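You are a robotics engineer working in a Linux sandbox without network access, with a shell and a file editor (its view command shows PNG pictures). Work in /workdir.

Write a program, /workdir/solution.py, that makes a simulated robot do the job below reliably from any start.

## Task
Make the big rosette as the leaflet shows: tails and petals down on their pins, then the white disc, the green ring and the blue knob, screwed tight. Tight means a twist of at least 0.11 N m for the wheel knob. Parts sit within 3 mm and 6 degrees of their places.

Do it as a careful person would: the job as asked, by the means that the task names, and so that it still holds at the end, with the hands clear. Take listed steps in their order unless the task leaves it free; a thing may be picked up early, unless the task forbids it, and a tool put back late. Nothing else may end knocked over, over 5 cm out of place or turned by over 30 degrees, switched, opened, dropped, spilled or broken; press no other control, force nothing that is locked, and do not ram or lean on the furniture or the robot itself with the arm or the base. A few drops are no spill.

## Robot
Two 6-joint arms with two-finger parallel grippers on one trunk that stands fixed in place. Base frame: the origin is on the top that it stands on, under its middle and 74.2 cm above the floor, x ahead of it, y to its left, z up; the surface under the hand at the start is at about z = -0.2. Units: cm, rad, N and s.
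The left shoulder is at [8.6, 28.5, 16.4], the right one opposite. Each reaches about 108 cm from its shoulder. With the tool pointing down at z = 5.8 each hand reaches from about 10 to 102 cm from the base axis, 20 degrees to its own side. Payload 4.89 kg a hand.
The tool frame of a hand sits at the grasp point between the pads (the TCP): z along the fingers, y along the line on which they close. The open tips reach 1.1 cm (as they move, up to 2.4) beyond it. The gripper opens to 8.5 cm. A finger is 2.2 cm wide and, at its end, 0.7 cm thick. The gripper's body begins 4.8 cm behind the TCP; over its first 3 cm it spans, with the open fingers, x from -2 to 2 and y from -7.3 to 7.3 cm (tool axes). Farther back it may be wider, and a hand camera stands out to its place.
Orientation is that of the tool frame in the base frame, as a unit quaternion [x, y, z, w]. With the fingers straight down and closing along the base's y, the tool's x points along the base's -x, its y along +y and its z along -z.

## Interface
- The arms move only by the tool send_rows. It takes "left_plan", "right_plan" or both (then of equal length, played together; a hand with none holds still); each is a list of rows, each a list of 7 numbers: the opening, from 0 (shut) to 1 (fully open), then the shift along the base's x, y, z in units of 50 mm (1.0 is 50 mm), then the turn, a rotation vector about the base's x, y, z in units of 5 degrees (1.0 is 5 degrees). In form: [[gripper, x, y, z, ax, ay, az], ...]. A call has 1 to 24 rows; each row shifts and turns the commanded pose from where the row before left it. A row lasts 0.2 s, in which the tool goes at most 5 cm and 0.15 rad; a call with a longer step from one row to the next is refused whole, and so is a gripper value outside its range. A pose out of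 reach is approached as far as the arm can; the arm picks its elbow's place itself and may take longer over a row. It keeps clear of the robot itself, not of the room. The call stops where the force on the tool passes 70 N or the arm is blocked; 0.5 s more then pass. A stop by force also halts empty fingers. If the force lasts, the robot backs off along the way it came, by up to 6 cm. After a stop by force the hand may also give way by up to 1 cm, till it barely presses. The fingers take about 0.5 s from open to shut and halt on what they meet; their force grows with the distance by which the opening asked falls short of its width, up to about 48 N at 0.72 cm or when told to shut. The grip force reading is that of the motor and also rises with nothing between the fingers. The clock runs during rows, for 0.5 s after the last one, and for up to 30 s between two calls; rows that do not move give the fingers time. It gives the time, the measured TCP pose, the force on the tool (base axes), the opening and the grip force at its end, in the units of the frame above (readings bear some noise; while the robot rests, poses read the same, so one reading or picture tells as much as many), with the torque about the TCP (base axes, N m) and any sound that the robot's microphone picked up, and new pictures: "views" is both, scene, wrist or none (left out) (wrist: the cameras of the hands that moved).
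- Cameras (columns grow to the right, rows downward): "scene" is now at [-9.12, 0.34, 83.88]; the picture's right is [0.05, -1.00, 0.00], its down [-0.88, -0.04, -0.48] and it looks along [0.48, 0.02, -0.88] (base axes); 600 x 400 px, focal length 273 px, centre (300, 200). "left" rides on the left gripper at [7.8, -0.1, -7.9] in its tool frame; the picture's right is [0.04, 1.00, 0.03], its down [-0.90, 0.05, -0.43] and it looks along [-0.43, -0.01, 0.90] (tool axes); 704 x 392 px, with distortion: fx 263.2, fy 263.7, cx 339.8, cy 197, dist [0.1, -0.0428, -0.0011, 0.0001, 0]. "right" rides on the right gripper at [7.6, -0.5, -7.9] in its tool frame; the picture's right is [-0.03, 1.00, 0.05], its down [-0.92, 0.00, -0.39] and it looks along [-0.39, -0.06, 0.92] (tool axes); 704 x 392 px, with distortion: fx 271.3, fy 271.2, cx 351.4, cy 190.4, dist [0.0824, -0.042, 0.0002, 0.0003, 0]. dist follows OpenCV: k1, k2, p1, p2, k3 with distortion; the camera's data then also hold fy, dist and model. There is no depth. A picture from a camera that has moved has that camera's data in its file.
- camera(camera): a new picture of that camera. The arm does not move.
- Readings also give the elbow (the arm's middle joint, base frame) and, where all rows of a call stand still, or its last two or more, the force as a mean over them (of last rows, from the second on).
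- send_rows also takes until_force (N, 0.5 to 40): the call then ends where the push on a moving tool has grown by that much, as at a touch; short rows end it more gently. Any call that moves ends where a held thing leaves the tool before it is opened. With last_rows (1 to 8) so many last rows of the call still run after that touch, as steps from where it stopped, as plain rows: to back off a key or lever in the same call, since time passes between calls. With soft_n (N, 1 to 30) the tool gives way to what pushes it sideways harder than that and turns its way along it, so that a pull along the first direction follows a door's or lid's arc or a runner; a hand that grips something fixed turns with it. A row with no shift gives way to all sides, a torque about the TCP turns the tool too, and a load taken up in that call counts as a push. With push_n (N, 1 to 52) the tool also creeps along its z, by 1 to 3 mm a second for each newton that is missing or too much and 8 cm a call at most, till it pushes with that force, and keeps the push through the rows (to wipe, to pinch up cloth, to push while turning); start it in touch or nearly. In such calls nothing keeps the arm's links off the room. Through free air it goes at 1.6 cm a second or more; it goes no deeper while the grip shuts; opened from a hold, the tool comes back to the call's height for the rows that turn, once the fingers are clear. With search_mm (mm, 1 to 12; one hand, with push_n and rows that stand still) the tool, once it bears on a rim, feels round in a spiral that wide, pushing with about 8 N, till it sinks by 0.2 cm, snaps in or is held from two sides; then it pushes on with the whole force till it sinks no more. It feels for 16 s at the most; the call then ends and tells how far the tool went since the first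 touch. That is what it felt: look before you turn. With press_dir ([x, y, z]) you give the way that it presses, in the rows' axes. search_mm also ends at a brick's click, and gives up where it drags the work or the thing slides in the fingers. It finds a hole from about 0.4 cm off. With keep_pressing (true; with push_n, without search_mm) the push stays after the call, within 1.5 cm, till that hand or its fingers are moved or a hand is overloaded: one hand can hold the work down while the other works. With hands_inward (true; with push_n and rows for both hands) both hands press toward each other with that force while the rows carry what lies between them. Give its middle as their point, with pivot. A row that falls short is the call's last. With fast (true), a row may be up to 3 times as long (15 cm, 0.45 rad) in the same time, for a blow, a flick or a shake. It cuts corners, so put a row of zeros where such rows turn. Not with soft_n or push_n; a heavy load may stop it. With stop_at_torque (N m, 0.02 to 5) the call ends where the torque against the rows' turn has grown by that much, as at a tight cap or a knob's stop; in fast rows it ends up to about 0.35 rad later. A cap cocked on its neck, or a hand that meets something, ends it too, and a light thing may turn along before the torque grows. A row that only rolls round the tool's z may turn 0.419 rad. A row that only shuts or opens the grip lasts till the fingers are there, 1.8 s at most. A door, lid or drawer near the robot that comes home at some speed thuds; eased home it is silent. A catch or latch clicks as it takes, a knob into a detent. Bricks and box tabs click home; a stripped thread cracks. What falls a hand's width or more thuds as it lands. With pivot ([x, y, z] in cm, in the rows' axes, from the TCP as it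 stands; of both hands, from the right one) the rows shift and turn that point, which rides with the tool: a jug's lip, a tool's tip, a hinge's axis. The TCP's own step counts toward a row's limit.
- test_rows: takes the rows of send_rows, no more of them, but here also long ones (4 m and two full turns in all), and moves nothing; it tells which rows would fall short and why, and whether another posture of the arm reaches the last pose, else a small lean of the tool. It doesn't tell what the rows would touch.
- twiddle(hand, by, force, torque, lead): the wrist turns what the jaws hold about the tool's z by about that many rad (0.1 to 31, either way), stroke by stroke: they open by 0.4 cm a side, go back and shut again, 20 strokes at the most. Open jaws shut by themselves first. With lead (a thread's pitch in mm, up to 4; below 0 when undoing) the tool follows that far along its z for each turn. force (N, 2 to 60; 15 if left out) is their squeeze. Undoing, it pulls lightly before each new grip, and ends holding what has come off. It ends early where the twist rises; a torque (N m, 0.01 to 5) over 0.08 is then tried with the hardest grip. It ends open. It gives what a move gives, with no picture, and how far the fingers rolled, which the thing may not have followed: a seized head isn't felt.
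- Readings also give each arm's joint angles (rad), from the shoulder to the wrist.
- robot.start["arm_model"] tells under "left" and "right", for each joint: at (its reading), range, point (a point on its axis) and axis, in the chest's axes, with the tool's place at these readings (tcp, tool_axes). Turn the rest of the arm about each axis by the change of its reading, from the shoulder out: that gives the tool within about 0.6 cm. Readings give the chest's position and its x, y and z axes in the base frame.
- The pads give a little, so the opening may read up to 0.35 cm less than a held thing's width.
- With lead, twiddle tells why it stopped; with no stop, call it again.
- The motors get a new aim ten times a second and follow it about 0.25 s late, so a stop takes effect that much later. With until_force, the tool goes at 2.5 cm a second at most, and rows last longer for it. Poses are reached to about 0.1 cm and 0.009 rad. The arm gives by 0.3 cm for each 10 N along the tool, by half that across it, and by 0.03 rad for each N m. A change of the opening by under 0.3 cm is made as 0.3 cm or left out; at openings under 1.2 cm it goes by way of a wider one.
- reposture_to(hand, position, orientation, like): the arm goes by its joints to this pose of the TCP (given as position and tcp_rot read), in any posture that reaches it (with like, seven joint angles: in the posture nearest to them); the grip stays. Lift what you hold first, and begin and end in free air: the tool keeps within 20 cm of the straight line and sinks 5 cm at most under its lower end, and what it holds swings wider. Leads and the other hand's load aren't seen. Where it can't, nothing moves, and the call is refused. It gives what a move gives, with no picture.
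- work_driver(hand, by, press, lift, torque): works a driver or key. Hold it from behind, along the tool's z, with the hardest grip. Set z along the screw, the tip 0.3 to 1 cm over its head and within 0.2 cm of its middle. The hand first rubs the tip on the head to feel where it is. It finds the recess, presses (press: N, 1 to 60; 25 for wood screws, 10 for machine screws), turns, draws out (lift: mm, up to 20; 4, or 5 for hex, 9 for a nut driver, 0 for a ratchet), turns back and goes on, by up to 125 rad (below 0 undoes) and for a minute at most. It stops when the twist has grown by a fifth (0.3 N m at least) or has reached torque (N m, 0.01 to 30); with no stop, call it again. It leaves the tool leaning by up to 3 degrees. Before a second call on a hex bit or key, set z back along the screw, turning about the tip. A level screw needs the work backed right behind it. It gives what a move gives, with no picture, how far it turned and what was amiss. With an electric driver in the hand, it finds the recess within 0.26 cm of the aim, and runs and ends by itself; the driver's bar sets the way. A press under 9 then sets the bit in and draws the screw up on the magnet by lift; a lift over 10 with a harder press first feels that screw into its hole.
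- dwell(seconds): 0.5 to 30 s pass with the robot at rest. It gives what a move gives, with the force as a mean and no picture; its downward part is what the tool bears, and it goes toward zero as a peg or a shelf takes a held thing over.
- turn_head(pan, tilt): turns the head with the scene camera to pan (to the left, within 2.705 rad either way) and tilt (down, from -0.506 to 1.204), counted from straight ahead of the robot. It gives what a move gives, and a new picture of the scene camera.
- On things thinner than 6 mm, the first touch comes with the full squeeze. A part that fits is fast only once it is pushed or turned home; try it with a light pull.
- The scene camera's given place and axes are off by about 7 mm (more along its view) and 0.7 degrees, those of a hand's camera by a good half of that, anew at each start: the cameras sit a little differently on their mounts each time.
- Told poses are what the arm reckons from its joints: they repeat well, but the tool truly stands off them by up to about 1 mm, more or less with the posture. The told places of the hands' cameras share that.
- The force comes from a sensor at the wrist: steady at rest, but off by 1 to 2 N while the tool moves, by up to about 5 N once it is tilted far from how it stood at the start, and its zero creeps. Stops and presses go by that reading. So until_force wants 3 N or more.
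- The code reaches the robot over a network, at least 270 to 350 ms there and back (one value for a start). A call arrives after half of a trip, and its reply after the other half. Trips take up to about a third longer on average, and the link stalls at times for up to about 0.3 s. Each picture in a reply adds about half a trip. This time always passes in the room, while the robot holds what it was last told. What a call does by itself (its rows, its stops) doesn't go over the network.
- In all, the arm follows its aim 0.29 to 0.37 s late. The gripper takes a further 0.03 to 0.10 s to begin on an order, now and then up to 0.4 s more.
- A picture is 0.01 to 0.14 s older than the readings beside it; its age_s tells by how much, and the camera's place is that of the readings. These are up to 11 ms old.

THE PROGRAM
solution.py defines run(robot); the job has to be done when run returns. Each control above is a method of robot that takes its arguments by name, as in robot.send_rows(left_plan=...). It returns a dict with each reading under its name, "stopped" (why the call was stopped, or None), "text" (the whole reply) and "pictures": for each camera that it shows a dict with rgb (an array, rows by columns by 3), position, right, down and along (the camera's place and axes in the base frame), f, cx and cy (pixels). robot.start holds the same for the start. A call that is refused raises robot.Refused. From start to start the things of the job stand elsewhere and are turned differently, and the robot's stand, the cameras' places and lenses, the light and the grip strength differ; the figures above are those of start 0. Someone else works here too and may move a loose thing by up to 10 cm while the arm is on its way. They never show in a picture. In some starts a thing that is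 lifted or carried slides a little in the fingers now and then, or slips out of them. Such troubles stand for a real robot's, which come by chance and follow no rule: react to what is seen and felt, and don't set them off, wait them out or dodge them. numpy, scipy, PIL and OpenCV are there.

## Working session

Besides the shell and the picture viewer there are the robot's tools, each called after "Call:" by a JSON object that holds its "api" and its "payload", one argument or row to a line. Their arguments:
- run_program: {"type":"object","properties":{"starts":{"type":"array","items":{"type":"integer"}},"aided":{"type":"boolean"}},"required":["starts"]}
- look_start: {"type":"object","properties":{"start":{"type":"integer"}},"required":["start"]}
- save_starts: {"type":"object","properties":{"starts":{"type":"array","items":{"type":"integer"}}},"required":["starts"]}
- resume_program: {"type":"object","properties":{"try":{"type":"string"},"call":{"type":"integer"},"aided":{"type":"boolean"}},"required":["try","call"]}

Start 0 reads:
time: 0.0
left_position: [65.7, 39.9, 26.11]
left_tcp_rot: [0.001, 1.0, 0.0, 0.0]
left_wrist_force: [0.0, 0.0, 0.0]
left_moment: [0.0, 0.0, 0.0]
left_grip_width: 8.53
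left_grasp_force: 0.1
left_joint angles: [-0.192, 0.23, 0.0, 1.532, 1.763, 1.571, -0.192]
left_elbow: [15.71, 43.2, 57.81]
right_position: [58.51, -19.89, 25.65]
right_tcp_rot: [0.001, 1.0, 0.0, 0.0]
right_wrist_force: [0.0, 0.0, 0.0]
right_moment: [0.0, 0.0, 0.0]
right_grip_width: 8.53
right_grasp_force: 0.0
right_joint angles: [0.162, 0.168, 0.0, 1.62, 1.787, 1.571, 0.162]
right_elbow: [12.89, -40.2, 58.28]
chest position: [-0.0, -0.0, 16.42]
chest axes: [[1.0, -0.0004, 0.0], [0.0004, 1.0, 0.0], [0.0, 0.0, 1.0]]
head pan, tilt: [0.049, 1.072]
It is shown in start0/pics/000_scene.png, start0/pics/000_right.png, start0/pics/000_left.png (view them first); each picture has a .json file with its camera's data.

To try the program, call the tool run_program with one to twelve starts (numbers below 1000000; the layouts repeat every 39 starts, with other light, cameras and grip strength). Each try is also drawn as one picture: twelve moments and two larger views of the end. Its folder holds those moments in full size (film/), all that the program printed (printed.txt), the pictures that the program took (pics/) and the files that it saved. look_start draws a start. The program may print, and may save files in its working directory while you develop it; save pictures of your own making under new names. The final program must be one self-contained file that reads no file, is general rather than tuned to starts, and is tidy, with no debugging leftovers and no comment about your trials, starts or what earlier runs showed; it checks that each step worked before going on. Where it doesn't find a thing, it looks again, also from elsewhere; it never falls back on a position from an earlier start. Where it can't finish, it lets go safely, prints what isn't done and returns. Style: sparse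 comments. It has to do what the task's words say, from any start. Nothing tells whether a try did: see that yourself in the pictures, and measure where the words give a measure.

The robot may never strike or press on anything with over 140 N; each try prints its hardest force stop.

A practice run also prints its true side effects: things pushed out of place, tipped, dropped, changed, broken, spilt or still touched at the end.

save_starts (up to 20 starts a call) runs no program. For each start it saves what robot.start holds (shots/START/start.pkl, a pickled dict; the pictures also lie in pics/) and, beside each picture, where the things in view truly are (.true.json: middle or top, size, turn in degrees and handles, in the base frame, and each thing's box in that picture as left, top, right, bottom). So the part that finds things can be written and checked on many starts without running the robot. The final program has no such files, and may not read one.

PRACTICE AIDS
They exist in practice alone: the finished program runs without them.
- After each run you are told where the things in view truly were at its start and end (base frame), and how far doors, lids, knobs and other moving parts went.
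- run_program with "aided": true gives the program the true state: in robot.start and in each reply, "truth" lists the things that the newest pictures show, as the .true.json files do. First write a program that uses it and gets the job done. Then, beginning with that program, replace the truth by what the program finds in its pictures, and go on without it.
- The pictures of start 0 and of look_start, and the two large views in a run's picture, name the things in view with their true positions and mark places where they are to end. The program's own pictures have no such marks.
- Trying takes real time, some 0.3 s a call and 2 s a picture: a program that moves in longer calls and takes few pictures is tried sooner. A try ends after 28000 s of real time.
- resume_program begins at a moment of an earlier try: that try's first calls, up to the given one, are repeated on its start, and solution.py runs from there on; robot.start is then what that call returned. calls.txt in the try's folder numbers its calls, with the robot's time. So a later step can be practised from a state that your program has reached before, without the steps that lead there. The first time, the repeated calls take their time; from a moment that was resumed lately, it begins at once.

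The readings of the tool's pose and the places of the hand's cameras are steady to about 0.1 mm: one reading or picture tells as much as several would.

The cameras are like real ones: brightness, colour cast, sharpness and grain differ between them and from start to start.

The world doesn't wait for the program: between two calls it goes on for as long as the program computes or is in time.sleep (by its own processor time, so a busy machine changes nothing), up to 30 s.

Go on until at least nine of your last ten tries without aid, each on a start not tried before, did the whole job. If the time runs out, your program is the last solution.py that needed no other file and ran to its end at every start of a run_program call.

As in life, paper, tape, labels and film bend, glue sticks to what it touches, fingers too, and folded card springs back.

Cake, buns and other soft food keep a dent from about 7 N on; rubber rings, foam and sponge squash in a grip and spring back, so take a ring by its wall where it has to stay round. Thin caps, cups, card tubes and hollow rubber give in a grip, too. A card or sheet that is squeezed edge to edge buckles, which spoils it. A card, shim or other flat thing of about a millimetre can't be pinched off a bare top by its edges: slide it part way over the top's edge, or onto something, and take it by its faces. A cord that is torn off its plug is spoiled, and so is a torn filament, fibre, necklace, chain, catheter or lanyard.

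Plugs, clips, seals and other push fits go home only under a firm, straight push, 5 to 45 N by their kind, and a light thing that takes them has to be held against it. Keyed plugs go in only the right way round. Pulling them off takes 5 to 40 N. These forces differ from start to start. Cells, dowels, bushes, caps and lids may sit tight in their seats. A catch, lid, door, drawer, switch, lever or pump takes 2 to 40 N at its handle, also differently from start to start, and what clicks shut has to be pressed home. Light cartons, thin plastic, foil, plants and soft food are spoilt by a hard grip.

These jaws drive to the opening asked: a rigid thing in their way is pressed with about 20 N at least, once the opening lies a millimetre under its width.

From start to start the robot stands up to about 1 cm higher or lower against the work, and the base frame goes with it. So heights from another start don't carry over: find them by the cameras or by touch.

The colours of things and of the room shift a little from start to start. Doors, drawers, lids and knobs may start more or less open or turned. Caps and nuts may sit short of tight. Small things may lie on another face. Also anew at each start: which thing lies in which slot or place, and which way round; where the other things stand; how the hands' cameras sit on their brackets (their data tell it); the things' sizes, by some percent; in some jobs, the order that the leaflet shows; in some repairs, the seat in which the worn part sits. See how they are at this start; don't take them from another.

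```bash
cd /workdir; ls -laR . | head -50; for f in start0/pics/*.json; do echo $f; cat $f; echo; done; nproc; python3 -c "import cv2,scipy,numpy;print(cv2.__version__,scipy.__version__,numpy.__version__)"; pip list 2>/dev/null
```

```text
.:
total 16
drwxr-xr-x  4 agent agent 4096 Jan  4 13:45 .
drwxr-xr-x 22 root  root  4096 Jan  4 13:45 ..
drwxr-xr-x  2 agent agent 4096 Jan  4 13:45 pics
drwxr-xr-x  3 agent agent 4096 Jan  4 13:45 start0

./pics:
total 8
drwxr-xr-x 2 agent agent 4096 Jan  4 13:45 .
drwxr-xr-x 4 agent agent 4096 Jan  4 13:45 ..

./start0:
total 12
drwxr-xr-x 3 agent agent 4096 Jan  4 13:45 .
drwxr-xr-x 4 agent agent 4096 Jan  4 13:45 ..
drwxr-xr-x 2 agent agent 4096 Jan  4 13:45 pics

./start0/pics:
total 1024
drwxr-xr-x 2 agent agent   4096 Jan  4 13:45 .
drwxr-xr-x 3 agent agent   4096 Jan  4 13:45 ..
-rw-r--r-- 1 agent agent    267 Jan  1  1970 000_left.json
-rw-r--r-- 1 agent agent 286665 Jan  1  1970 000_left.png
-rw-r--r-- 1 agent agent    274 Jan  1  1970 000_right.json
-rw-r--r-- 1 agent agent 416157 Jan  1  1970 000_right.png
-rw-r--r-- 1 agent agent    193 Jan  1  1970 000_scene.json
-rw-r--r-- 1 agent agent 319592 Jan  1  1970 000_scene.png
start0/pics/000_left.json
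{"position": [57.95, 39.78, 34.03], "right": [-0.044, 0.9986, -0.0286], "down": [0.9, 0.052, 0.4328], "along": [0.4337, -0.0066, -0.901], "f": 263.2, "cx": 339.8, "cy": 197.0, "fy": 263.7, "dist": [0.1, -0.0428, -0.0011, 0.0001, 0], "model": "radial", "age_s": 0.028}
start0/pics/000_right.json
{"position": [50.91, -20.28, 33.49], "right": [0.0261, 0.9983, -0.0507], "down": [0.9188, -0.004, 0.3946], "along": [0.3939, -0.0568, -0.9174], "f": 271.3, "cx": 351.4, "cy": 190.4, "fy": 271.2, "dist": [0.0824, -0.042, 0.0002, 0.0003, 0], "model": "radial", "age_s": 0.044}
start0/pics/000_scene.json
{"position": [-9.12, 0.34, 83.88], "right": [0.0486, -0.9988, 0.0], "down": [-0.877, -0.0427, -0.4785], "along": [0.4779, 0.0233, -0.8781], "f": 273.0, "cx": 300.0, "cy": 200.0, "age_s": 0.047}
2
4.12.0 1.16.1 2.3.5
```

View /workdir/start0/pics/000_scene.png

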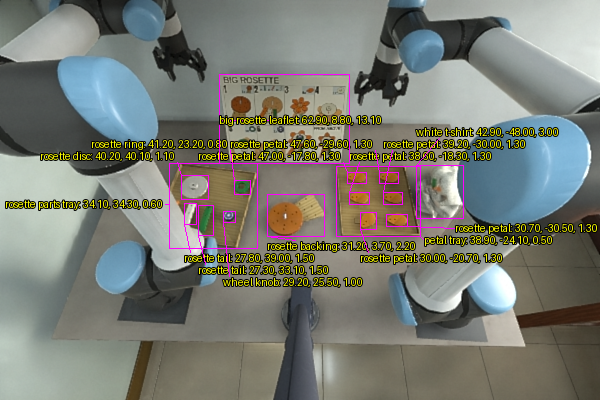

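View /workdir/start0/pics/000_right.png

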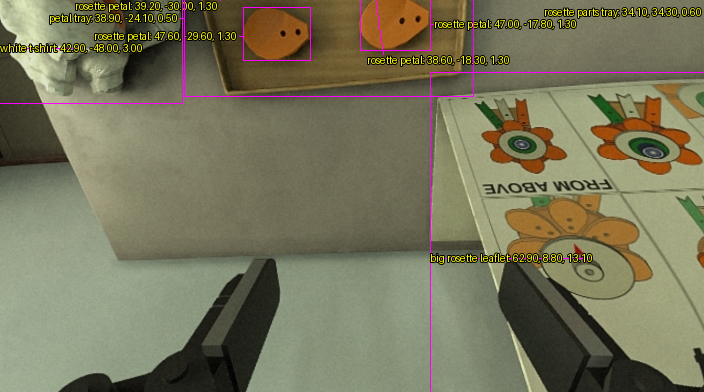

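View /workdir/start0/pics/000_left.png

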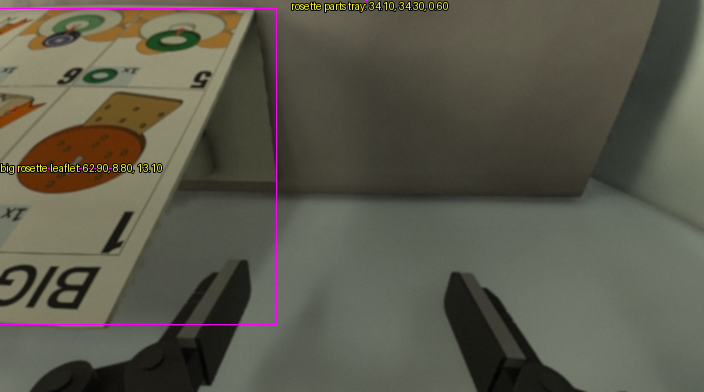

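Call:
{"api": "save_starts", "payload": {
  "starts": [0,1,2,3,4,5,6,7,8,9,10,11,12,13,14,15,16,17,18,19]
}}

```text
shots/0: start.pkl, pics/000_scene.true.json, pics/000_right.true.json, pics/000_left.true.json
shots/1: start.pkl, pics/000_scene.true.json, pics/000_right.true.json, pics/000_left.true.json
shots/2: start.pkl, pics/000_scene.true.json, pics/000_right.true.json, pics/000_left.true.json
shots/3: start.pkl, pics/000_scene.true.json, pics/000_right.true.json, pics/000_left.true.json
shots/4: start.pkl, pics/000_scene.true.json, pics/000_right.true.json, pics/000_left.true.json
shots/5: start.pkl, pics/000_scene.true.json, pics/000_right.true.json, pics/000_left.true.json
shots/6: start.pkl, pics/000_scene.true.json, pics/000_right.true.json, pics/000_left.true.json
shots/7: start.pkl, pics/000_scene.true.json, pics/000_right.true.json, pics/000_left.true.json
shots/8: start.pkl, pics/000_scene.true.json, pics/000_right.true.json, pics/000_left.true.json
shots/9: start.pkl, pics/000_scene.true.json, pics/000_right.true.json, pics/000_left.true.json
shots/10: start.pkl, pics/000_scene.true.json, pics/000_right.true.json, pics/000_left.true.json
shots/11: start.pkl, pics/000_scene.true.json, pics/000_right.true.json, pics/000_left.true.json
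shots/12: start.pkl, pics/000_scene.true.json, pics/000_right.true.json, pics/000_left.true.json
shots/13: start.pkl, pics/000_scene.true.json, pics/000_right.true.json, pics/000_left.true.json
shots/14: start.pkl, pics/000_scene.true.json, pics/000_right.true.json, pics/000_left.true.json
shots/15: start.pkl, pics/000_scene.true.json, pics/000_right.true.json, pics/000_left.true.json
shots/16: start.pkl, pics/000_scene.true.json, pics/000_right.true.json, pics/000_left.true.json
shots/17: start.pkl, pics/000_scene.true.json, pics/000_right.true.json, pics/000_left.true.json
shots/18: start.pkl, pics/000_scene.true.json, pics/000_right.true.json, pics/000_left.true.json
shots/19: start.pkl, pics/000_scene.true.json, pics/000_right.true.json, pics/000_left.true.json
```

```bash
cd /workdir; cat shots/0/pics/000_scene.true.json; echo; python3 -c "
import pickle
d=pickle.load(open('shots/0/start.pkl','rb'))
for k,v in d.items():
    if k=='pictures':
        for c,p in v.items(): print(c,{a:(b if a!='rgb' else (b.shape,b.dtype)) for a,b in p.items()})
    else: print(repr(k),repr(v))
"; ls shots/0/pics
python3 -c "
from PIL import Image
W=Image.new('RGB',(1800,1500))
for i in range(10):
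    im=Image.open(f'shots/{i}/pics/000_scene.png').crop((100,50,500,283)).resize((600,350),Image.LANCZOS)
    W.paste(im,((i%3)*600,(i//3)*360))
W.save('/tmp/m.png')
Image.open('shots/0/pics/000_scene.png').crop((150,60,480,260)).resize((1650,1000),Image.LANCZOS).save('/tmp/a.png')
"
```

```text
{"time_s": 0.0, "things": [{"name": "rosette backing", "centre": [31.2, 3.7, 2.2], "size": [11.8, 18.7, 4.7], "yaw": 30.0, "tilt": 0, "foot_top_z": [-0.2, 4.5], "box": [267, 194, 324, 236]}, {"name": "rosette petal", "centre": [30.0, -20.7, 1.3], "size": [6.7, 4.5, 0.8], "yaw": -38.0, "tilt": 0, "foot_top_z": [1.0, 1.7], "box": [360, 212, 376, 229]}, {"name": "rosette petal", "centre": [30.7, -30.5, 1.3], "size": [6.7, 4.5, 0.8], "yaw": -87.0, "tilt": 0, "foot_top_z": [1.0, 1.7], "box": [386, 214, 407, 226]}, {"name": "rosette petal", "centre": [38.6, -18.3, 1.3], "size": [6.7, 4.5, 0.8], "yaw": -87.0, "tilt": 0, "foot_top_z": [1.0, 1.7], "box": [349, 192, 369, 204]}, {"name": "rosette petal", "centre": [39.2, -30.0, 1.3], "size": [6.7, 4.5, 0.8], "yaw": -87.0, "tilt": 0, "foot_top_z": [1.0, 1.7], "box": [383, 192, 402, 204]}, {"name": "rosette petal", "centre": [47.0, -17.8, 1.3], "size": [6.7, 4.5, 0.8], "yaw": -87.0, "tilt": 0, "foot_top_z": [1.0, 1.7], "box": [347, 172, 366, 183]}, {"name": "rosette petal", "centre": [47.6, -29.6, 1.3], "size": [6.7, 4.5, 0.8], "yaw": -87.0, "tilt": 0, "foot_top_z": [1.0, 1.7], "box": [379, 172, 398, 183]}, {"name": "rosette tail", "centre": [27.8, 39.0, 1.5], "size": [10.5, 2.3, 0.8], "yaw": 175.0, "tilt": 0, "foot_top_z": [1.1, 1.8], "box": [184, 203, 196, 224]}, {"name": "rosette tail", "centre": [27.3, 33.1, 1.5], "size": [10.5, 2.3, 0.8], "yaw": 175.0, "tilt": 0, "foot_top_z": [1.1, 1.8], "box": [198, 205, 213, 235]}, {"name": "rosette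 disc", "centre": [40.2, 40.1, 1.1], "size": [9.5, 9.5, 1.5], "yaw": 58.0, "tilt": 0, "foot_top_z": [0.3, 1.9], "box": [181, 175, 208, 199]}, {"name": "rosette ring", "centre": [41.2, 23.2, 0.8], "size": [5.5, 5.5, 0.9], "yaw": 14.0, "tilt": 0, "foot_top_z": [0.3, 1.2], "box": [234, 180, 250, 194]}, {"name": "wheel knob", "centre": [29.2, 25.5, 1.0], "size": [3.6, 3.6, 1.3], "yaw": -148.0, "tilt": 0, "foot_top_z": [0.3, 1.7], "box": [223, 211, 235, 222]}, {"name": "petal tray", "centre": [38.9, -24.1, 0.5], "size": [25.7, 27.5, 1.5], "yaw": -87.0, "tilt": 0, "foot_top_z": [-0.2, 1.3], "box": [336, 166, 420, 236]}, {"name": "big rosette leaflet", "centre": [62.9, 8.8, 13.1], "size": [42.0, 19.3, 26.5], "yaw": -88.0, "tilt": 0, "foot_top_z": [-0.2, 26.3], "box": [219, 74, 349, 163]}, {"name": "white t-shirt", "centre": [42.9, -48.0, 3.0], "corners": [[48.0, -59.6, 0.6], [52.9, -51.1, 0.0], [35.4, -38.4, 0.1], [32.6, -43.3, 0.2]], "top_z": 10.9, "own_corners": [[35.0, -48.8, -0.1], [42.1, -47.7, -0.1], [48.1, -57.7, -0.1], [37.1, -40.6, -0.1]], "lies_open": 0.2, "neck": [51.3, -50.0, 0.3], "box": [416, 165, 463, 218]}, {"name": "rosette parts tray", "centre": [34.1, 34.3, 0.6], "size": [28.9, 28.9, 1.6], "yaw": -95.0, "tilt": 0, "foot_top_z": [-0.2, 1.4], "box": [169, 163, 257, 248]}]}
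'stopped' None
'text' 'time: 0.0\nleft_position: [65.7, 39.9, 26.11]\nleft_tcp_rot: [0.001, 1.0, 0.0, 0.0]\nleft_wrist_force: [0.0, 0.0, 0.0]\nleft_moment: [0.0, 0.0, 0.0]\nleft_grip_width: 8.53\nleft_grasp_force: 0.1\nleft_joint angles: [-0.192, 0.23, 0.0, 1.532, 1.763, 1.571, -0.192]\nleft_elbow: [15.71, 43.2, 57.81]\nright_position: [58.51, -19.89, 25.65]\nright_tcp_rot: [0.001, 1.0, 0.0, 0.0]\nright_wrist_force: [0.0, 0.0, 0.0]\nright_moment: [0.0, 0.0, 0.0]\nright_grip_width: 8.53\nright_grasp_force: 0.0\nright_joint angles: [0.162, 0.168, 0.0, 1.62, 1.787, 1.571, 0.162]\nright_elbow: [12.89, -40.2, 58.28]\nchest position: [-0.0, -0.0, 16.42]\nchest axes: [[1.0, -0.0004, 0.0], [0.0004, 1.0, 0.0], [0.0, 0.0, 1.0]]\nhead pan, tilt: [0.049, 1.072]'
'time' 0.0
'left_position' [65.7, 39.9, 26.11]
'left_tcp_rot' [0.001, 1.0, 0.0, 0.0]
'left_wrist_force' [0.0, 0.0, 0.0]
'left_moment' [0.0, 0.0, 0.0]
'left_grip_width' 8.53
'left_grasp_force' 0.1
'left_joint angles' [-0.192, 0.23, 0.0, 1.532, 1.763, 1.571, -0.192]
'left_elbow' [15.71, 43.2, 57.81]
'right_position' [58.51, -19.89, 25.65]
'right_tcp_rot' [0.001, 1.0, 0.0, 0.0]
'right_wrist_force' [0.0, 0.0, 0.0]
'right_moment' [0.0, 0.0, 0.0]
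'right_grip_width' 8.53
'right_grasp_force' 0.0
'right_joint angles' [0.162, 0.168, 0.0, 1.62, 1.787, 1.571, 0.162]
'right_elbow' [12.89, -40.2, 58.28]
'chest position' [-0.0, -0.0, 16.42]
'chest axes' [[1.0, -0.0004, 0.0], [0.0004, 1.0, 0.0], [0.0, 0.0, 1.0]]
'head pan, tilt' [0.049, 1.072]
scene {'position': array([-9.12,  0.34, 83.88]), 'right': array([ 0.0486, -0.9988,  0.    ]), 'down': array([-0.877 , -0.0427, -0.4785]), 'along': array([ 0.4779,  0.0233, -0.8781]), 'f': 273.0, 'cx': 300.0, 'cy': 200.0, 'age_s': 0.047, 'rgb': ((400, 600, 3), dtype('uint8'))}
right {'position': array([ 50.91, -20.28,  33.49]), 'right': array([ 0.0261,  0.9983, -0.0507]), 'down': array([ 0.9188, -0.004 ,  0.3946]), 'along': array([ 0.3939, -0.0568, -0.9174]), 'f': 271.3, 'cx': 351.4, 'cy': 190.4, 'fy': 271.2, 'dist': array([ 0.0824, -0.042 ,  0.0002,  0.0003,  0.    ]), 'model': 'radial', 'age_s': 0.044, 'rgb': ((392, 704, 3), dtype('uint8'))}
left {'position': array([57.95, 39.78, 34.03]), 'right': array([-0.044 ,  0.9986, -0.0286]), 'down': array([0.9   , 0.052 , 0.4328]), 'along': array([ 0.4337, -0.0066, -0.901 ]), 'f': 263.2, 'cx': 339.8, 'cy': 197.0, 'fy': 263.7, 'dist': array([ 0.1   , -0.0428, -0.0011,  0.0001,  0.    ]), 'model': 'radial', 'age_s': 0.028, 'rgb': ((392, 704, 3), dtype('uint8'))}
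'arm_model' {'left': {'at': [-0.19181, 0.23021, 0.0, 1.53188, 1.76226, 1.57062, -0.19234], 'range': [[-2.96706, 2.96706], [-1.65806, 1.95477], [0.0, 0.0], [0.03491, 2.86234], [-1.15192, 4.76475], [-2.96706, 2.96706], [-3.05433, 3.05433]], 'point': [[6.0, 42.0, 0.0], [8.63, 28.45, 0.0], [8.63, 28.45, 0.0], [15.65, 43.16, 41.38], [53.43, 50.5, 33.93], [55.86, 38.03, 33.93], [65.67, 39.94, 23.93]], 'axis': [[0.0, 0.0, -1.0], [-0.1907, 0.9817, 0.0], [0.0, 0.0, 0.0], [-0.1907, 0.9817, 0.0], [0.1907, -0.9817, 0.0], [0.9817, 0.1907, 0.0002], [-0.0002, 0.0001, 1.0]], 'slides': [False, False, False, False, False, False, False], 'tcp': [65.68, 39.94, 9.73], 'tool_axes': [[-1.0, 0.0005, -0.0002], [0.0005, 1.0, -0.0001], [0.0002, -0.0001, -1.0]]}, 'right': {'at': [0.16162, 0.16842, 0.0, 1.61949, 1.78757, 1.57097, 0.16249], 'range': [[-2.96706, 2.96706], [-1.65806, 1.95477], [0.0, 0.0], [0.03491, 2.86234], [-1.15192, 4.76475], [-2.96706, 2.96706], [-3.05433, 3.05433]], 'point': [[6.0, -42.0, 0.0], [3.78, -28.38, 0.0], [3.78, -28.38, 0.0], [12.92, -40.16, 41.9], [50.7, -34.0, 33.46], [48.65, -21.47, 33.46], [58.52, -19.86, 23.46]], 'axis': [[0.0, 0.0, 1.0], [-0.1609, 0.987, 0.0], [0.0, 0.0, 0.0], [-0.1609, 0.987, 0.0], [0.1609, -0.987, 0.0], [-0.987, -0.1609, 0.0001], [-0.0001, -0.0003, -1.0]], 'slides': [False, False, False, False, False, False, False], 'tcp': [58.52, -19.86, 9.26], 'tool_axes': [[-1.0, 0.0008, 0.0001], [0.0008, 1.0, -0.0003], [-0.0001, -0.0003, -1.0]]}}
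000_left.json
000_left.png
000_left.true.json
000_right.json
000_right.png
000_right.true.json
000_scene.json
000_scene.png
000_scene.true.json
```

View /tmp/a.png

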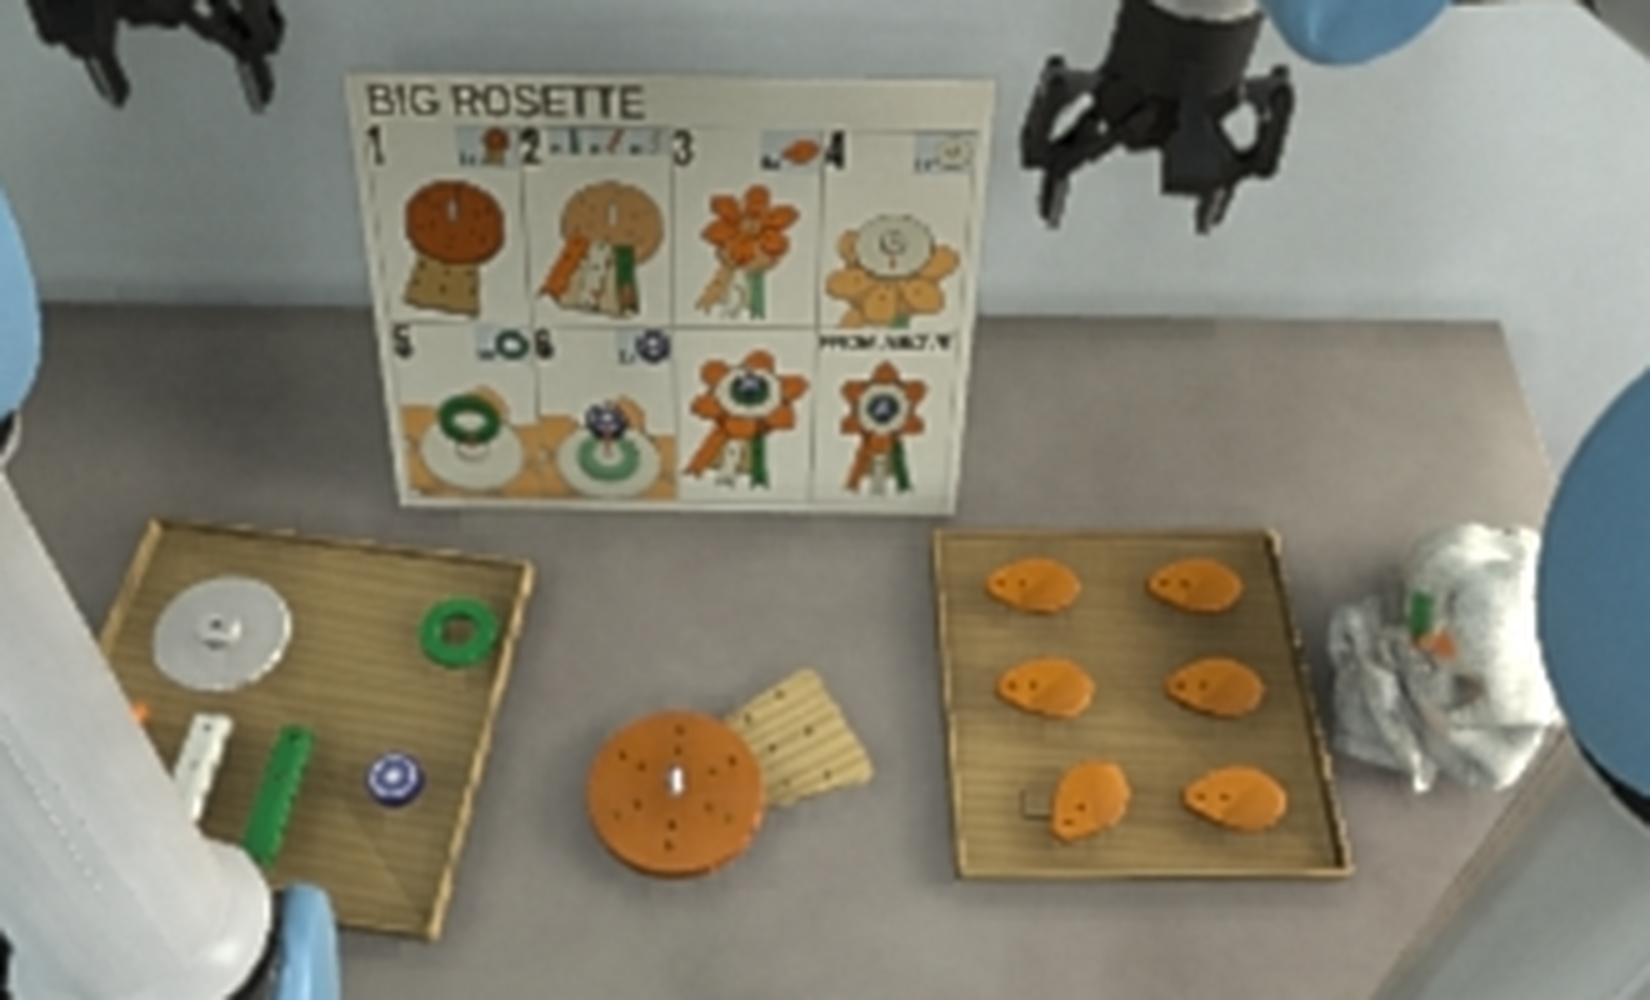

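View /tmp/m.png

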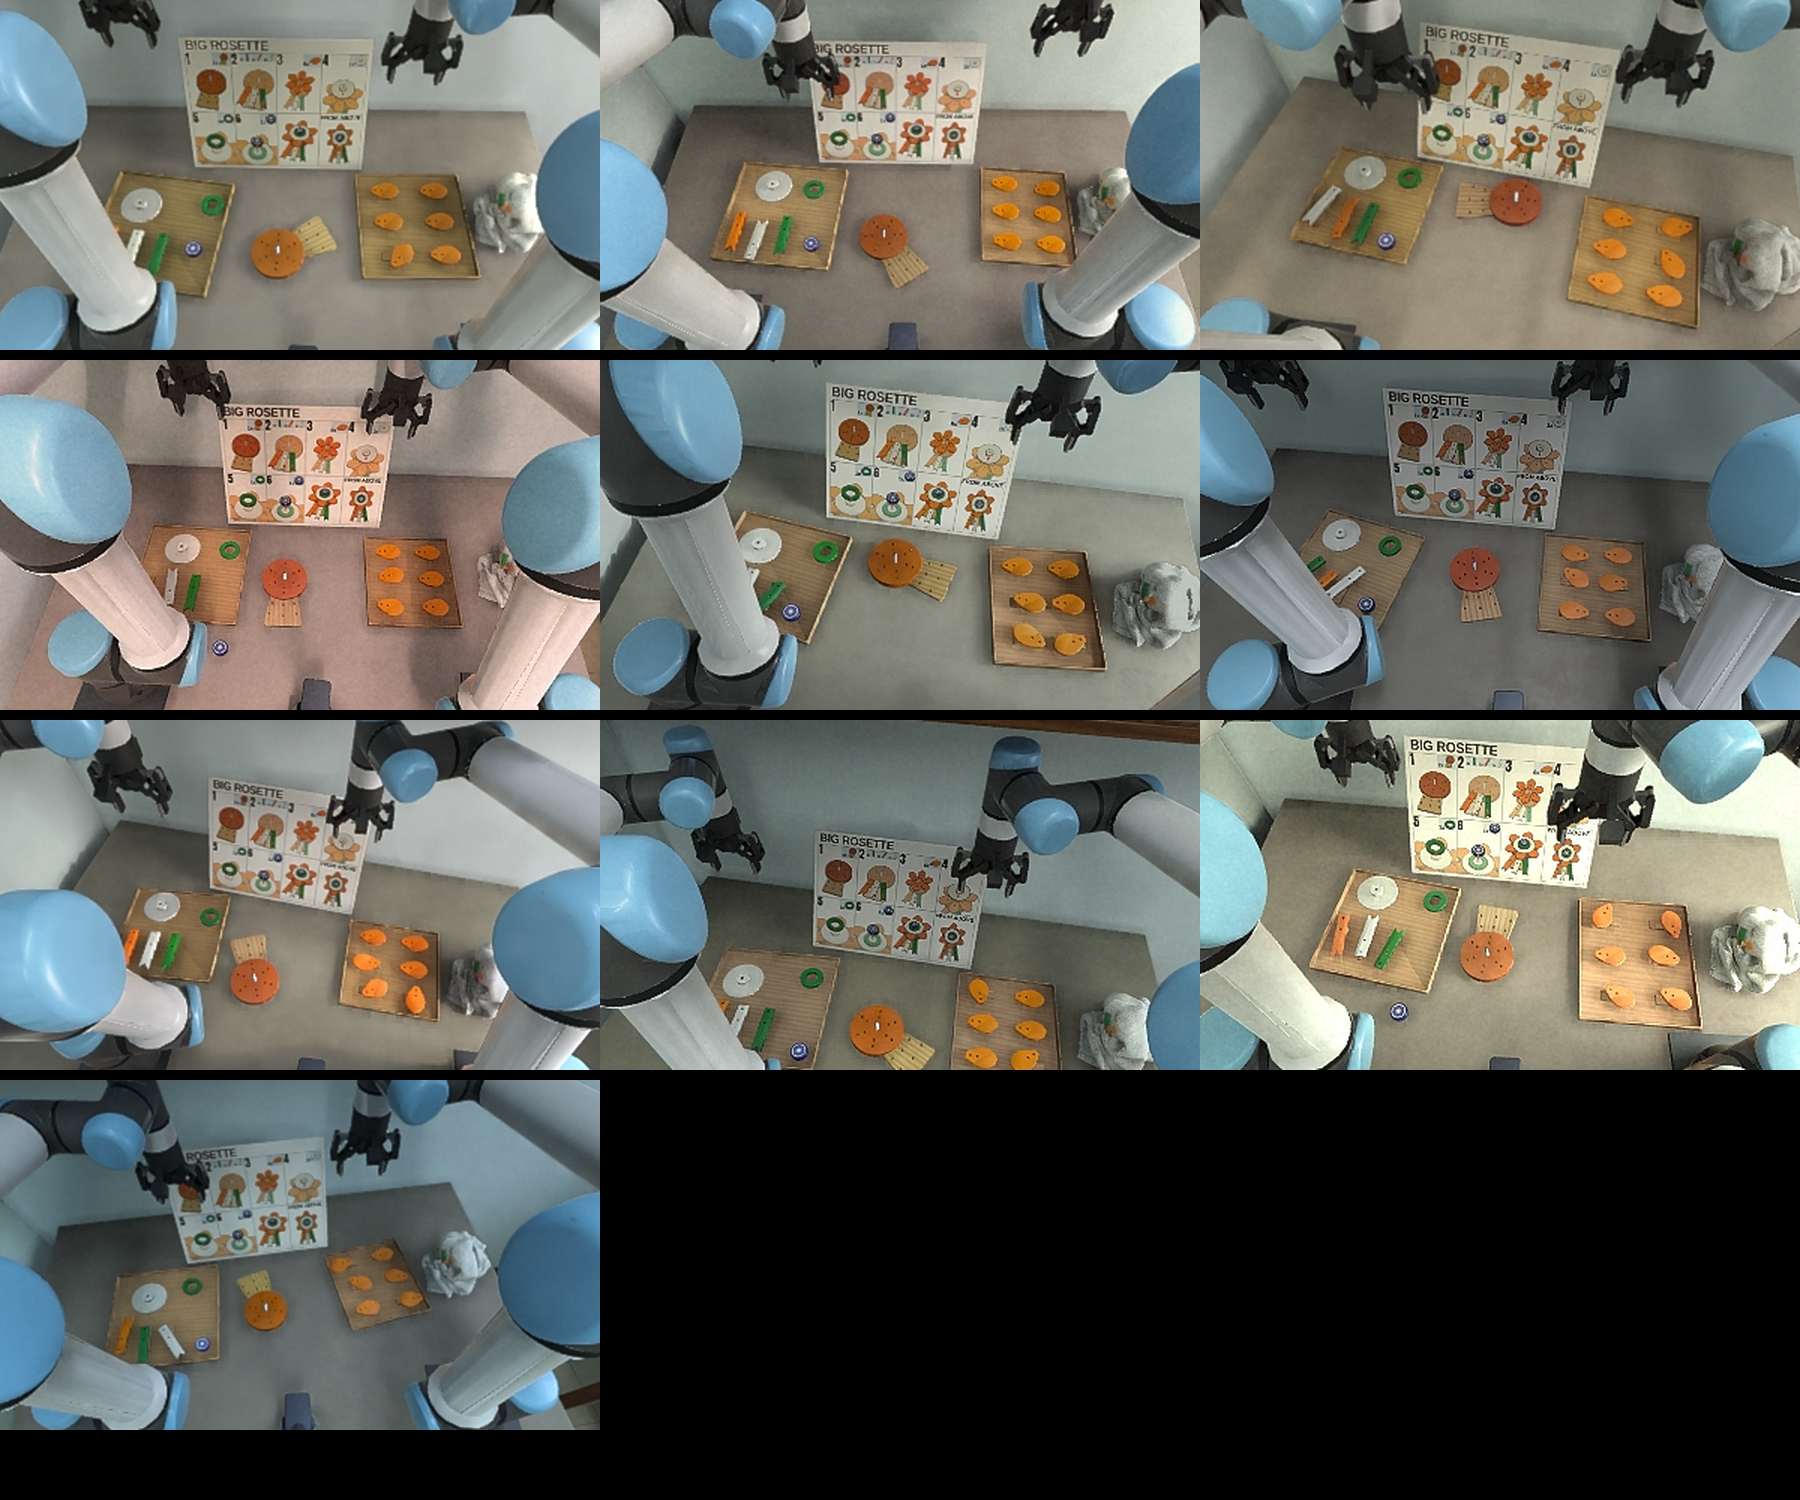

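```bash
cd /workdir; python3 -c "
import json,pickle
for s in range(20):
    T=json.load(open(f'shots/{s}/pics/000_scene.true.json'))['things']
    d=pickle.load(open(f'shots/{s}/start.pkl','rb'))
    print('==',s,d['left_position'],d['right_position'],d['head pan, tilt'],d['pictures']['scene']['position'],d['pictures']['scene']['f'],d['chest position'])
    if s<7:
      for t in T:
        if 'size' in t: print('  ',t['name'],t['centre'],t['size'],t['yaw'],t['tilt'],t['foot_top_z'])
"

```

```text
== 0 [65.7, 39.9, 26.11] [58.51, -19.89, 25.65] [0.049, 1.072] [-9.12  0.34 83.88] 273.0 [-0.0, -0.0, 16.42]
   rosette backing [31.2, 3.7, 2.2] [11.8, 18.7, 4.7] 30.0 0 [-0.2, 4.5]
   rosette petal [30.0, -20.7, 1.3] [6.7, 4.5, 0.8] -38.0 0 [1.0, 1.7]
   rosette petal [30.7, -30.5, 1.3] [6.7, 4.5, 0.8] -87.0 0 [1.0, 1.7]
   rosette petal [38.6, -18.3, 1.3] [6.7, 4.5, 0.8] -87.0 0 [1.0, 1.7]
   rosette petal [39.2, -30.0, 1.3] [6.7, 4.5, 0.8] -87.0 0 [1.0, 1.7]
   rosette petal [47.0, -17.8, 1.3] [6.7, 4.5, 0.8] -87.0 0 [1.0, 1.7]
   rosette petal [47.6, -29.6, 1.3] [6.7, 4.5, 0.8] -87.0 0 [1.0, 1.7]
   rosette tail [27.8, 39.0, 1.5] [10.5, 2.3, 0.8] 175.0 0 [1.1, 1.8]
   rosette tail [27.3, 33.1, 1.5] [10.5, 2.3, 0.8] 175.0 0 [1.1, 1.8]
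   rosette disc [40.2, 40.1, 1.1] [9.5, 9.5, 1.5] 58.0 0 [0.3, 1.9]
   rosette ring [41.2, 23.2, 0.8] [5.5, 5.5, 0.9] 14.0 0 [0.3, 1.2]
   wheel knob [29.2, 25.5, 1.0] [3.6, 3.6, 1.3] -148.0 0 [0.3, 1.7]
   petal tray [38.9, -24.1, 0.5] [25.7, 27.5, 1.5] -87.0 0 [-0.2, 1.3]
   big rosette leaflet [62.9, 8.8, 13.1] [42.0, 19.3, 26.5] -88.0 0 [-0.2, 26.3]
   rosette parts tray [34.1, 34.3, 0.6] [28.9, 28.9, 1.6] -95.0 0 [-0.2, 1.4]
== 1 [52.27, 20.36, 25.06] [60.56, -33.05, 29.37] [0.01, 1.089] [-9.250e+00  7.000e-02  8.375e+01] 249.8 [0.0, 0.01, 16.41]
   rosette backing [27.7, 2.9, 1.6] [11.8, 18.7, 4.7] -57.0 0 [-0.7, 4.0]
   rosette petal [29.2, -25.0, 0.9] [6.7, 4.5, 0.8] -94.0 0 [0.5, 1.3]
   rosette petal [28.4, -35.3, 0.9] [6.7, 4.5, 0.8] -94.0 0 [0.5, 1.3]
   rosette petal [37.5, -25.7, 0.9] [6.7, 4.5, 0.8] -94.0 0 [0.5, 1.3]
   rosette petal [36.7, -35.9, 0.9] [6.7, 4.5, 0.8] -94.0 0 [0.5, 1.3]
   rosette petal [45.7, -26.3, 0.9] [6.7, 4.5, 0.8] -94.0 0 [0.5, 1.3]
   rosette petal [44.1, -37.1, 0.9] [6.7, 4.5, 0.8] -78.0 0 [0.5, 1.3]
   rosette tail [31.6, 41.1, 1.0] [10.5, 2.3, 0.8] 175.0 0 [0.6, 1.3]
   rosette tail [29.3, 35.7, 1.0] [10.5, 2.3, 0.8] -9.0 0 [0.6, 1.3]
   rosette tail [30.5, 29.3, 1.0] [10.5, 2.3, 0.8] 175.0 0 [0.6, 1.3]
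   rosette disc [45.2, 34.2, 0.6] [9.5, 9.5, 1.5] 44.0 0 [-0.2, 1.3]
   rosette ring [44.2, 23.5, 0.3] [5.5, 5.5, 0.9] 102.0 0 [-0.2, 0.7]
   wheel knob [28.3, 22.2, 0.5] [3.6, 3.6, 1.3] -13.0 0 [-0.2, 1.1]
   big rosette leaflet [62.7, 1.9, 12.5] [42.0, 19.3, 26.5] -91.0 0 [-0.7, 25.8]
   rosette parts tray [37.2, 30.5, 0.1] [28.6, 28.6, 1.6] -95.0 0 [-0.7, 0.9]
   petal tray [37.1, -30.8, 0.1] [22.5, 27.0, 1.6] -94.0 0 [-0.7, 0.8]
== 2 [41.44, 23.19, 33.89] [52.86, -18.77, 28.63] [0.122, 1.026] [-8.83  0.88 84.21] 296.3 [-0.01, 0.0, 16.4]
   rosette backing [47.7, 7.9, 1.8] [12.1, 19.2, 4.9] -177.0 0 [-0.6, 4.2]
   rosette petal [29.8, -15.5, 0.9] [6.8, 4.6, 0.8] -98.0 0 [0.6, 1.3]
   rosette petal [28.2, -27.0, 0.9] [6.8, 4.6, 0.8] -98.0 0 [0.6, 1.3]
   rosette petal [37.7, -16.5, 0.9] [6.8, 4.6, 0.8] -98.0 0 [0.6, 1.3]
   rosette petal [35.5, -29.0, 0.9] [6.8, 4.6, 0.8] -156.0 0 [0.6, 1.3]
   rosette petal [45.4, -18.4, 0.9] [6.8, 4.6, 0.8] 77.0 0 [0.6, 1.3]
   rosette petal [44.4, -30.8, 0.9] [6.8, 4.6, 0.8] 97.0 0 [0.6, 1.3]
   rosette tail [39.4, 41.3, 0.9] [10.7, 2.3, 0.8] -5.0 0 [0.5, 1.3]
   rosette tail [42.0, 47.3, 0.9] [10.7, 2.3, 0.8] 158.0 0 [0.5, 1.3]
   rosette tail [38.2, 36.3, 0.9] [10.7, 2.3, 0.8] 173.0 0 [0.5, 1.3]
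   rosette disc [52.5, 40.5, 0.6] [9.8, 9.8, 1.6] -108.0 0 [-0.2, 1.4]
   rosette ring [52.0, 29.6, 0.3] [5.7, 5.7, 0.9] 46.0 0 [-0.2, 0.8]
   wheel knob [34.5, 30.7, 0.5] [3.7, 3.7, 1.4] 133.0 0 [-0.2, 1.2]
   petal tray [36.9, -22.3, 0.1] [25.4, 26.0, 1.5] -98.0 0 [-0.6, 0.9]
   big rosette leaflet [66.0, 7.3, 12.6] [42.0, 19.3, 26.5] -97.0 0 [-0.6, 25.9]
   rosette parts tray [44.5, 37.2, 0.1] [26.7, 26.7, 1.5] -97.0 0 [-0.6, 0.8]
== 3 [58.97, 33.04, 27.36] [63.46, -9.87, 23.48] [0.141, 1.089] [-9.31  0.96 83.75] 243.5 [0.0, 0.0, 16.41]
   rosette backing [30.5, 10.7, 1.5] [11.5, 18.3, 4.6] -84.0 0 [-0.9, 3.8]
   rosette petal [29.7, -15.8, 0.7] [6.5, 4.4, 0.7] -94.0 0 [0.3, 1.0]
   rosette petal [30.9, -26.7, 0.7] [6.5, 4.4, 0.7] -84.0 0 [0.3, 1.0]
   rosette petal [38.4, -15.8, 0.7] [6.5, 4.4, 0.7] -72.0 0 [0.3, 1.0]
   rosette petal [38.7, -25.9, 0.7] [6.5, 4.4, 0.7] -84.0 0 [0.3, 1.0]
   rosette petal [45.5, -14.7, 0.7] [6.5, 4.4, 0.7] -84.0 0 [0.3, 1.0]
   rosette petal [46.5, -25.0, 0.7] [6.5, 4.4, 0.7] -84.0 0 [0.3, 1.0]
   rosette tail [27.8, 39.0, 0.7] [10.2, 2.2, 0.7] 10.0 0 [0.3, 1.1]
   rosette tail [26.6, 33.2, 0.7] [10.2, 2.2, 0.7] -177.0 0 [0.3, 1.1]
   rosette disc [39.4, 39.5, 0.4] [9.3, 9.3, 1.5] -96.0 0 [-0.4, 1.1]
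   rosette ring [40.6, 26.9, 0.1] [5.4, 5.4, 0.9] 68.0 0 [-0.4, 0.5]
   wheel knob [13.9, 23.2, -0.2] [3.5, 3.5, 1.3] -114.0 0 [-0.9, 0.4]
   big rosette leaflet [61.2, 9.5, 12.4] [42.0, 19.3, 26.5] -84.0 0 [-0.9, 25.7]
   petal tray [38.2, -20.7, -0.1] [22.6, 25.5, 1.4] -84.0 0 [-0.9, 0.6]
   rosette parts tray [32.9, 35.3, -0.1] [27.4, 27.4, 1.5] -87.0 0 [-0.9, 0.7]
== 4 [66.56, 36.64, 30.97] [54.58, -12.99, 29.51] [0.19, 1.075] [-9.26  1.3  83.86] 282.9 [-0.01, 0.01, 16.41]
   rosette backing [41.3, 7.7, 2.0] [12.3, 19.6, 5.0] -12.0 0 [-0.5, 4.5]
   rosette petal [29.3, -19.6, 1.2] [7.0, 4.7, 0.8] 66.0 0 [0.8, 1.6]
   rosette petal [29.3, -28.0, 1.2] [7.0, 4.7, 0.8] 120.0 0 [0.8, 1.6]
   rosette petal [37.4, -19.4, 1.2] [7.0, 4.7, 0.8] -95.0 0 [0.8, 1.6]
   rosette petal [38.6, -27.7, 1.2] [7.0, 4.7, 0.8] -83.0 0 [0.8, 1.6]
   rosette petal [46.0, -16.2, 1.2] [7.0, 4.7, 0.8] -83.0 0 [0.8, 1.6]
   rosette petal [47.3, -26.6, 1.2] [7.0, 4.7, 0.8] -83.0 0 [0.8, 1.6]
   rosette tail [28.2, 42.3, 1.1] [10.9, 2.4, 0.8] 175.0 0 [0.7, 1.5]
   rosette tail [26.4, 36.8, 1.1] [10.9, 2.4, 0.8] 157.0 0 [0.7, 1.5]
   rosette disc [40.5, 43.3, 0.8] [9.9, 9.9, 1.6] 122.0 0 [0.0, 1.6]
   rosette ring [41.7, 27.7, 0.5] [5.8, 5.8, 0.9] 123.0 0 [0.0, 1.0]
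   wheel knob [25.1, 30.5, 0.7] [3.8, 3.8, 1.4] -82.0 0 [0.0, 1.4]
   big rosette leaflet [62.4, 9.8, 12.8] [42.0, 19.3, 26.5] -88.0 0 [-0.5, 26.0]
   petal tray [37.9, -22.5, 0.3] [22.8, 28.7, 1.6] -83.0 0 [-0.5, 1.1]
== 5 [60.93, 48.72, 28.52] [62.52, -14.54, 27.29] [0.037, 1.087] [-9.23  0.25 83.77] 258.9 [0.01, -0.0, 16.4]
   rosette backing [34.8, 8.0, 2.1] [12.0, 19.0, 4.8] -79.0 0 [-0.3, 4.5]
   rosette petal [27.8, -14.6, 1.4] [6.7, 4.5, 0.8] 81.0 0 [1.0, 1.7]
   rosette petal [26.7, -24.8, 1.4] [6.7, 4.5, 0.8] -95.0 0 [1.0, 1.7]
   rosette petal [36.4, -15.5, 1.4] [6.7, 4.5, 0.8] -128.0 0 [1.0, 1.7]
   rosette petal [35.3, -24.1, 1.4] [6.7, 4.5, 0.8] 93.0 0 [1.0, 1.7]
   rosette petal [43.1, -15.7, 1.4] [6.7, 4.5, 0.8] 76.0 0 [1.0, 1.7]
   rosette petal [42.7, -26.1, 1.4] [6.7, 4.5, 0.8] -95.0 0 [1.0, 1.7]
   rosette tail [31.9, 45.2, 1.2] [10.6, 2.3, 0.8] 143.0 0 [0.9, 1.6]
   rosette tail [33.3, 39.0, 1.2] [10.6, 2.3, 0.8] 138.0 0 [0.9, 1.6]
   rosette tail [36.1, 49.3, 1.2] [10.6, 2.3, 0.8] 138.0 0 [0.9, 1.6]
   rosette disc [47.5, 43.2, 1.0] [9.6, 9.6, 1.5] -125.0 0 [0.2, 1.7]
   rosette ring [44.5, 30.3, 0.7] [5.6, 5.6, 0.9] 143.0 0 [0.2, 1.1]
   wheel knob [28.0, 32.9, 0.9] [3.7, 3.7, 1.3] 134.0 0 [0.2, 1.5]
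   big rosette leaflet [62.3, 9.0, 13.0] [42.0, 19.3, 26.5] -95.0 0 [-0.3, 26.3]
   rosette parts tray [38.1, 39.1, 0.4] [28.0, 28.0, 1.4] -107.0 0 [-0.3, 1.1]
   petal tray [35.2, -19.8, 0.5] [25.0, 26.3, 1.6] -95.0 0 [-0.3, 1.3]
== 6 [48.11, 40.68, 33.12] [55.92, -4.44, 24.08] [0.131, 1.049] [-9.    0.93 84.03] 244.3 [-0.01, -0.01, 16.39]
   rosette backing [30.2, 17.6, 1.8] [12.2, 19.3, 4.9] 110.0 0 [-0.6, 4.2]
   rosette petal [28.3, -13.6, 0.9] [6.9, 4.6, 0.8] -58.0 0 [0.5, 1.3]
   rosette petal [26.7, -23.4, 0.9] [6.9, 4.6, 0.8] 175.0 0 [0.5, 1.3]
   rosette petal [35.4, -11.1, 0.9] [6.9, 4.6, 0.8] 90.0 0 [0.5, 1.3]
   rosette petal [34.9, -23.2, 0.9] [6.9, 4.6, 0.8] -93.0 0 [0.5, 1.3]
   rosette petal [43.2, -12.6, 0.9] [6.9, 4.6, 0.8] -93.0 0 [0.5, 1.3]
   rosette petal [42.6, -23.7, 0.9] [6.9, 4.6, 0.8] -93.0 0 [0.5, 1.3]
   rosette tail [31.6, 50.9, 0.9] [10.8, 2.4, 0.8] -178.0 0 [0.5, 1.3]
   rosette tail [31.8, 45.2, 0.9] [10.8, 2.4, 0.8] -178.0 0 [0.5, 1.3]
   rosette tail [31.9, 39.6, 0.9] [10.8, 2.4, 0.8] -178.0 0 [0.5, 1.3]
   rosette disc [46.0, 46.8, 0.6] [9.8, 9.8, 1.6] 97.0 0 [-0.2, 1.4]
   rosette ring [44.2, 32.3, 0.3] [5.7, 5.7, 0.9] 29.0 0 [-0.2, 0.8]
   big rosette leaflet [62.1, 13.3, 12.6] [42.0, 19.3, 26.5] -96.0 0 [-0.6, 25.9]
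   petal tray [35.2, -17.7, 0.1] [24.1, 25.1, 1.4] -93.0 0 [-0.6, 0.8]
   rosette parts tray [38.2, 41.5, 0.1] [27.2, 27.2, 1.4] -88.0 0 [-0.6, 0.8]
== 7 [58.74, 45.83, 23.43] [55.23, -9.6, 26.54] [0.131, 0.904] [-8.04  1.04 85.13] 273.4 [-0.01, -0.02, 16.39]
== 8 [57.3, 29.33, 23.8] [36.85, -12.15, 32.5] [0.044, 1.087] [-9.23  0.31 83.77] 287.3 [-0.01, -0.01, 16.39]
== 9 [49.92, 25.55, 24.65] [53.76, -16.06, 28.22] [-0.026, 1.086] [-9.21 -0.17 83.79] 224.9 [0.01, -0.02, 16.41]
== 10 [25.15, 76.8, 24.27] [47.44, 1.91, 31.27] [0.363, 1.065] [-9.51  2.47 83.93] 227.4 [0.01, 0.0, 16.41]
== 11 [56.84, 41.41, 26.07] [61.68, -18.25, 28.17] [0.278, 1.019] [-9.01  1.99 84.25] 235.4 [-0.0, -0.01, 16.39]
== 12 [53.09, 18.23, 28.07] [58.0, -25.14, 23.97] [-0.023, 1.058] [-9.01 -0.16 83.97] 230.2 [0.01, 0.0, 16.41]
== 13 [47.25, 30.28, 25.02] [46.57, -9.3, 32.6] [0.267, 1.087] [-9.46  1.79 83.77] 247.4 [-0.0, 0.02, 16.41]
== 14 [23.39, 77.9, 25.82] [56.07, 2.8, 20.96] [0.258, 1.073] [-9.36  1.76 83.86] 256.5 [-0.02, -0.01, 16.39]
== 15 [50.57, 24.21, 24.71] [45.35, -13.97, 32.67] [0.166, 1.059] [-9.11  1.16 83.96] 289.8 [0.01, 0.02, 16.4]
== 16 [44.34, 16.95, 33.17] [51.81, -21.5, 30.28] [-0.077, 1.075] [-9.15 -0.53 83.85] 223.8 [0.0, -0.0, 16.41]
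== 17 [62.25, 36.62, 24.93] [53.02, -18.35, 25.02] [-0.005, 0.871] [-7.760e+00 -3.000e-02  8.541e+01] 276.7 [0.01, -0.02, 16.41]
== 18 [57.01, 26.7, 27.54] [53.88, -15.55, 26.43] [0.216, 1.112] [-9.57  1.42 83.6 ] 281.8 [0.01, 0.0, 16.39]
== 19 [39.15, 26.9, 33.71] [53.47, -16.92, 27.83] [0.134, 1.03] [-8.87  0.97 84.17] 224.1 [0.01, 0.0, 16.39]
```

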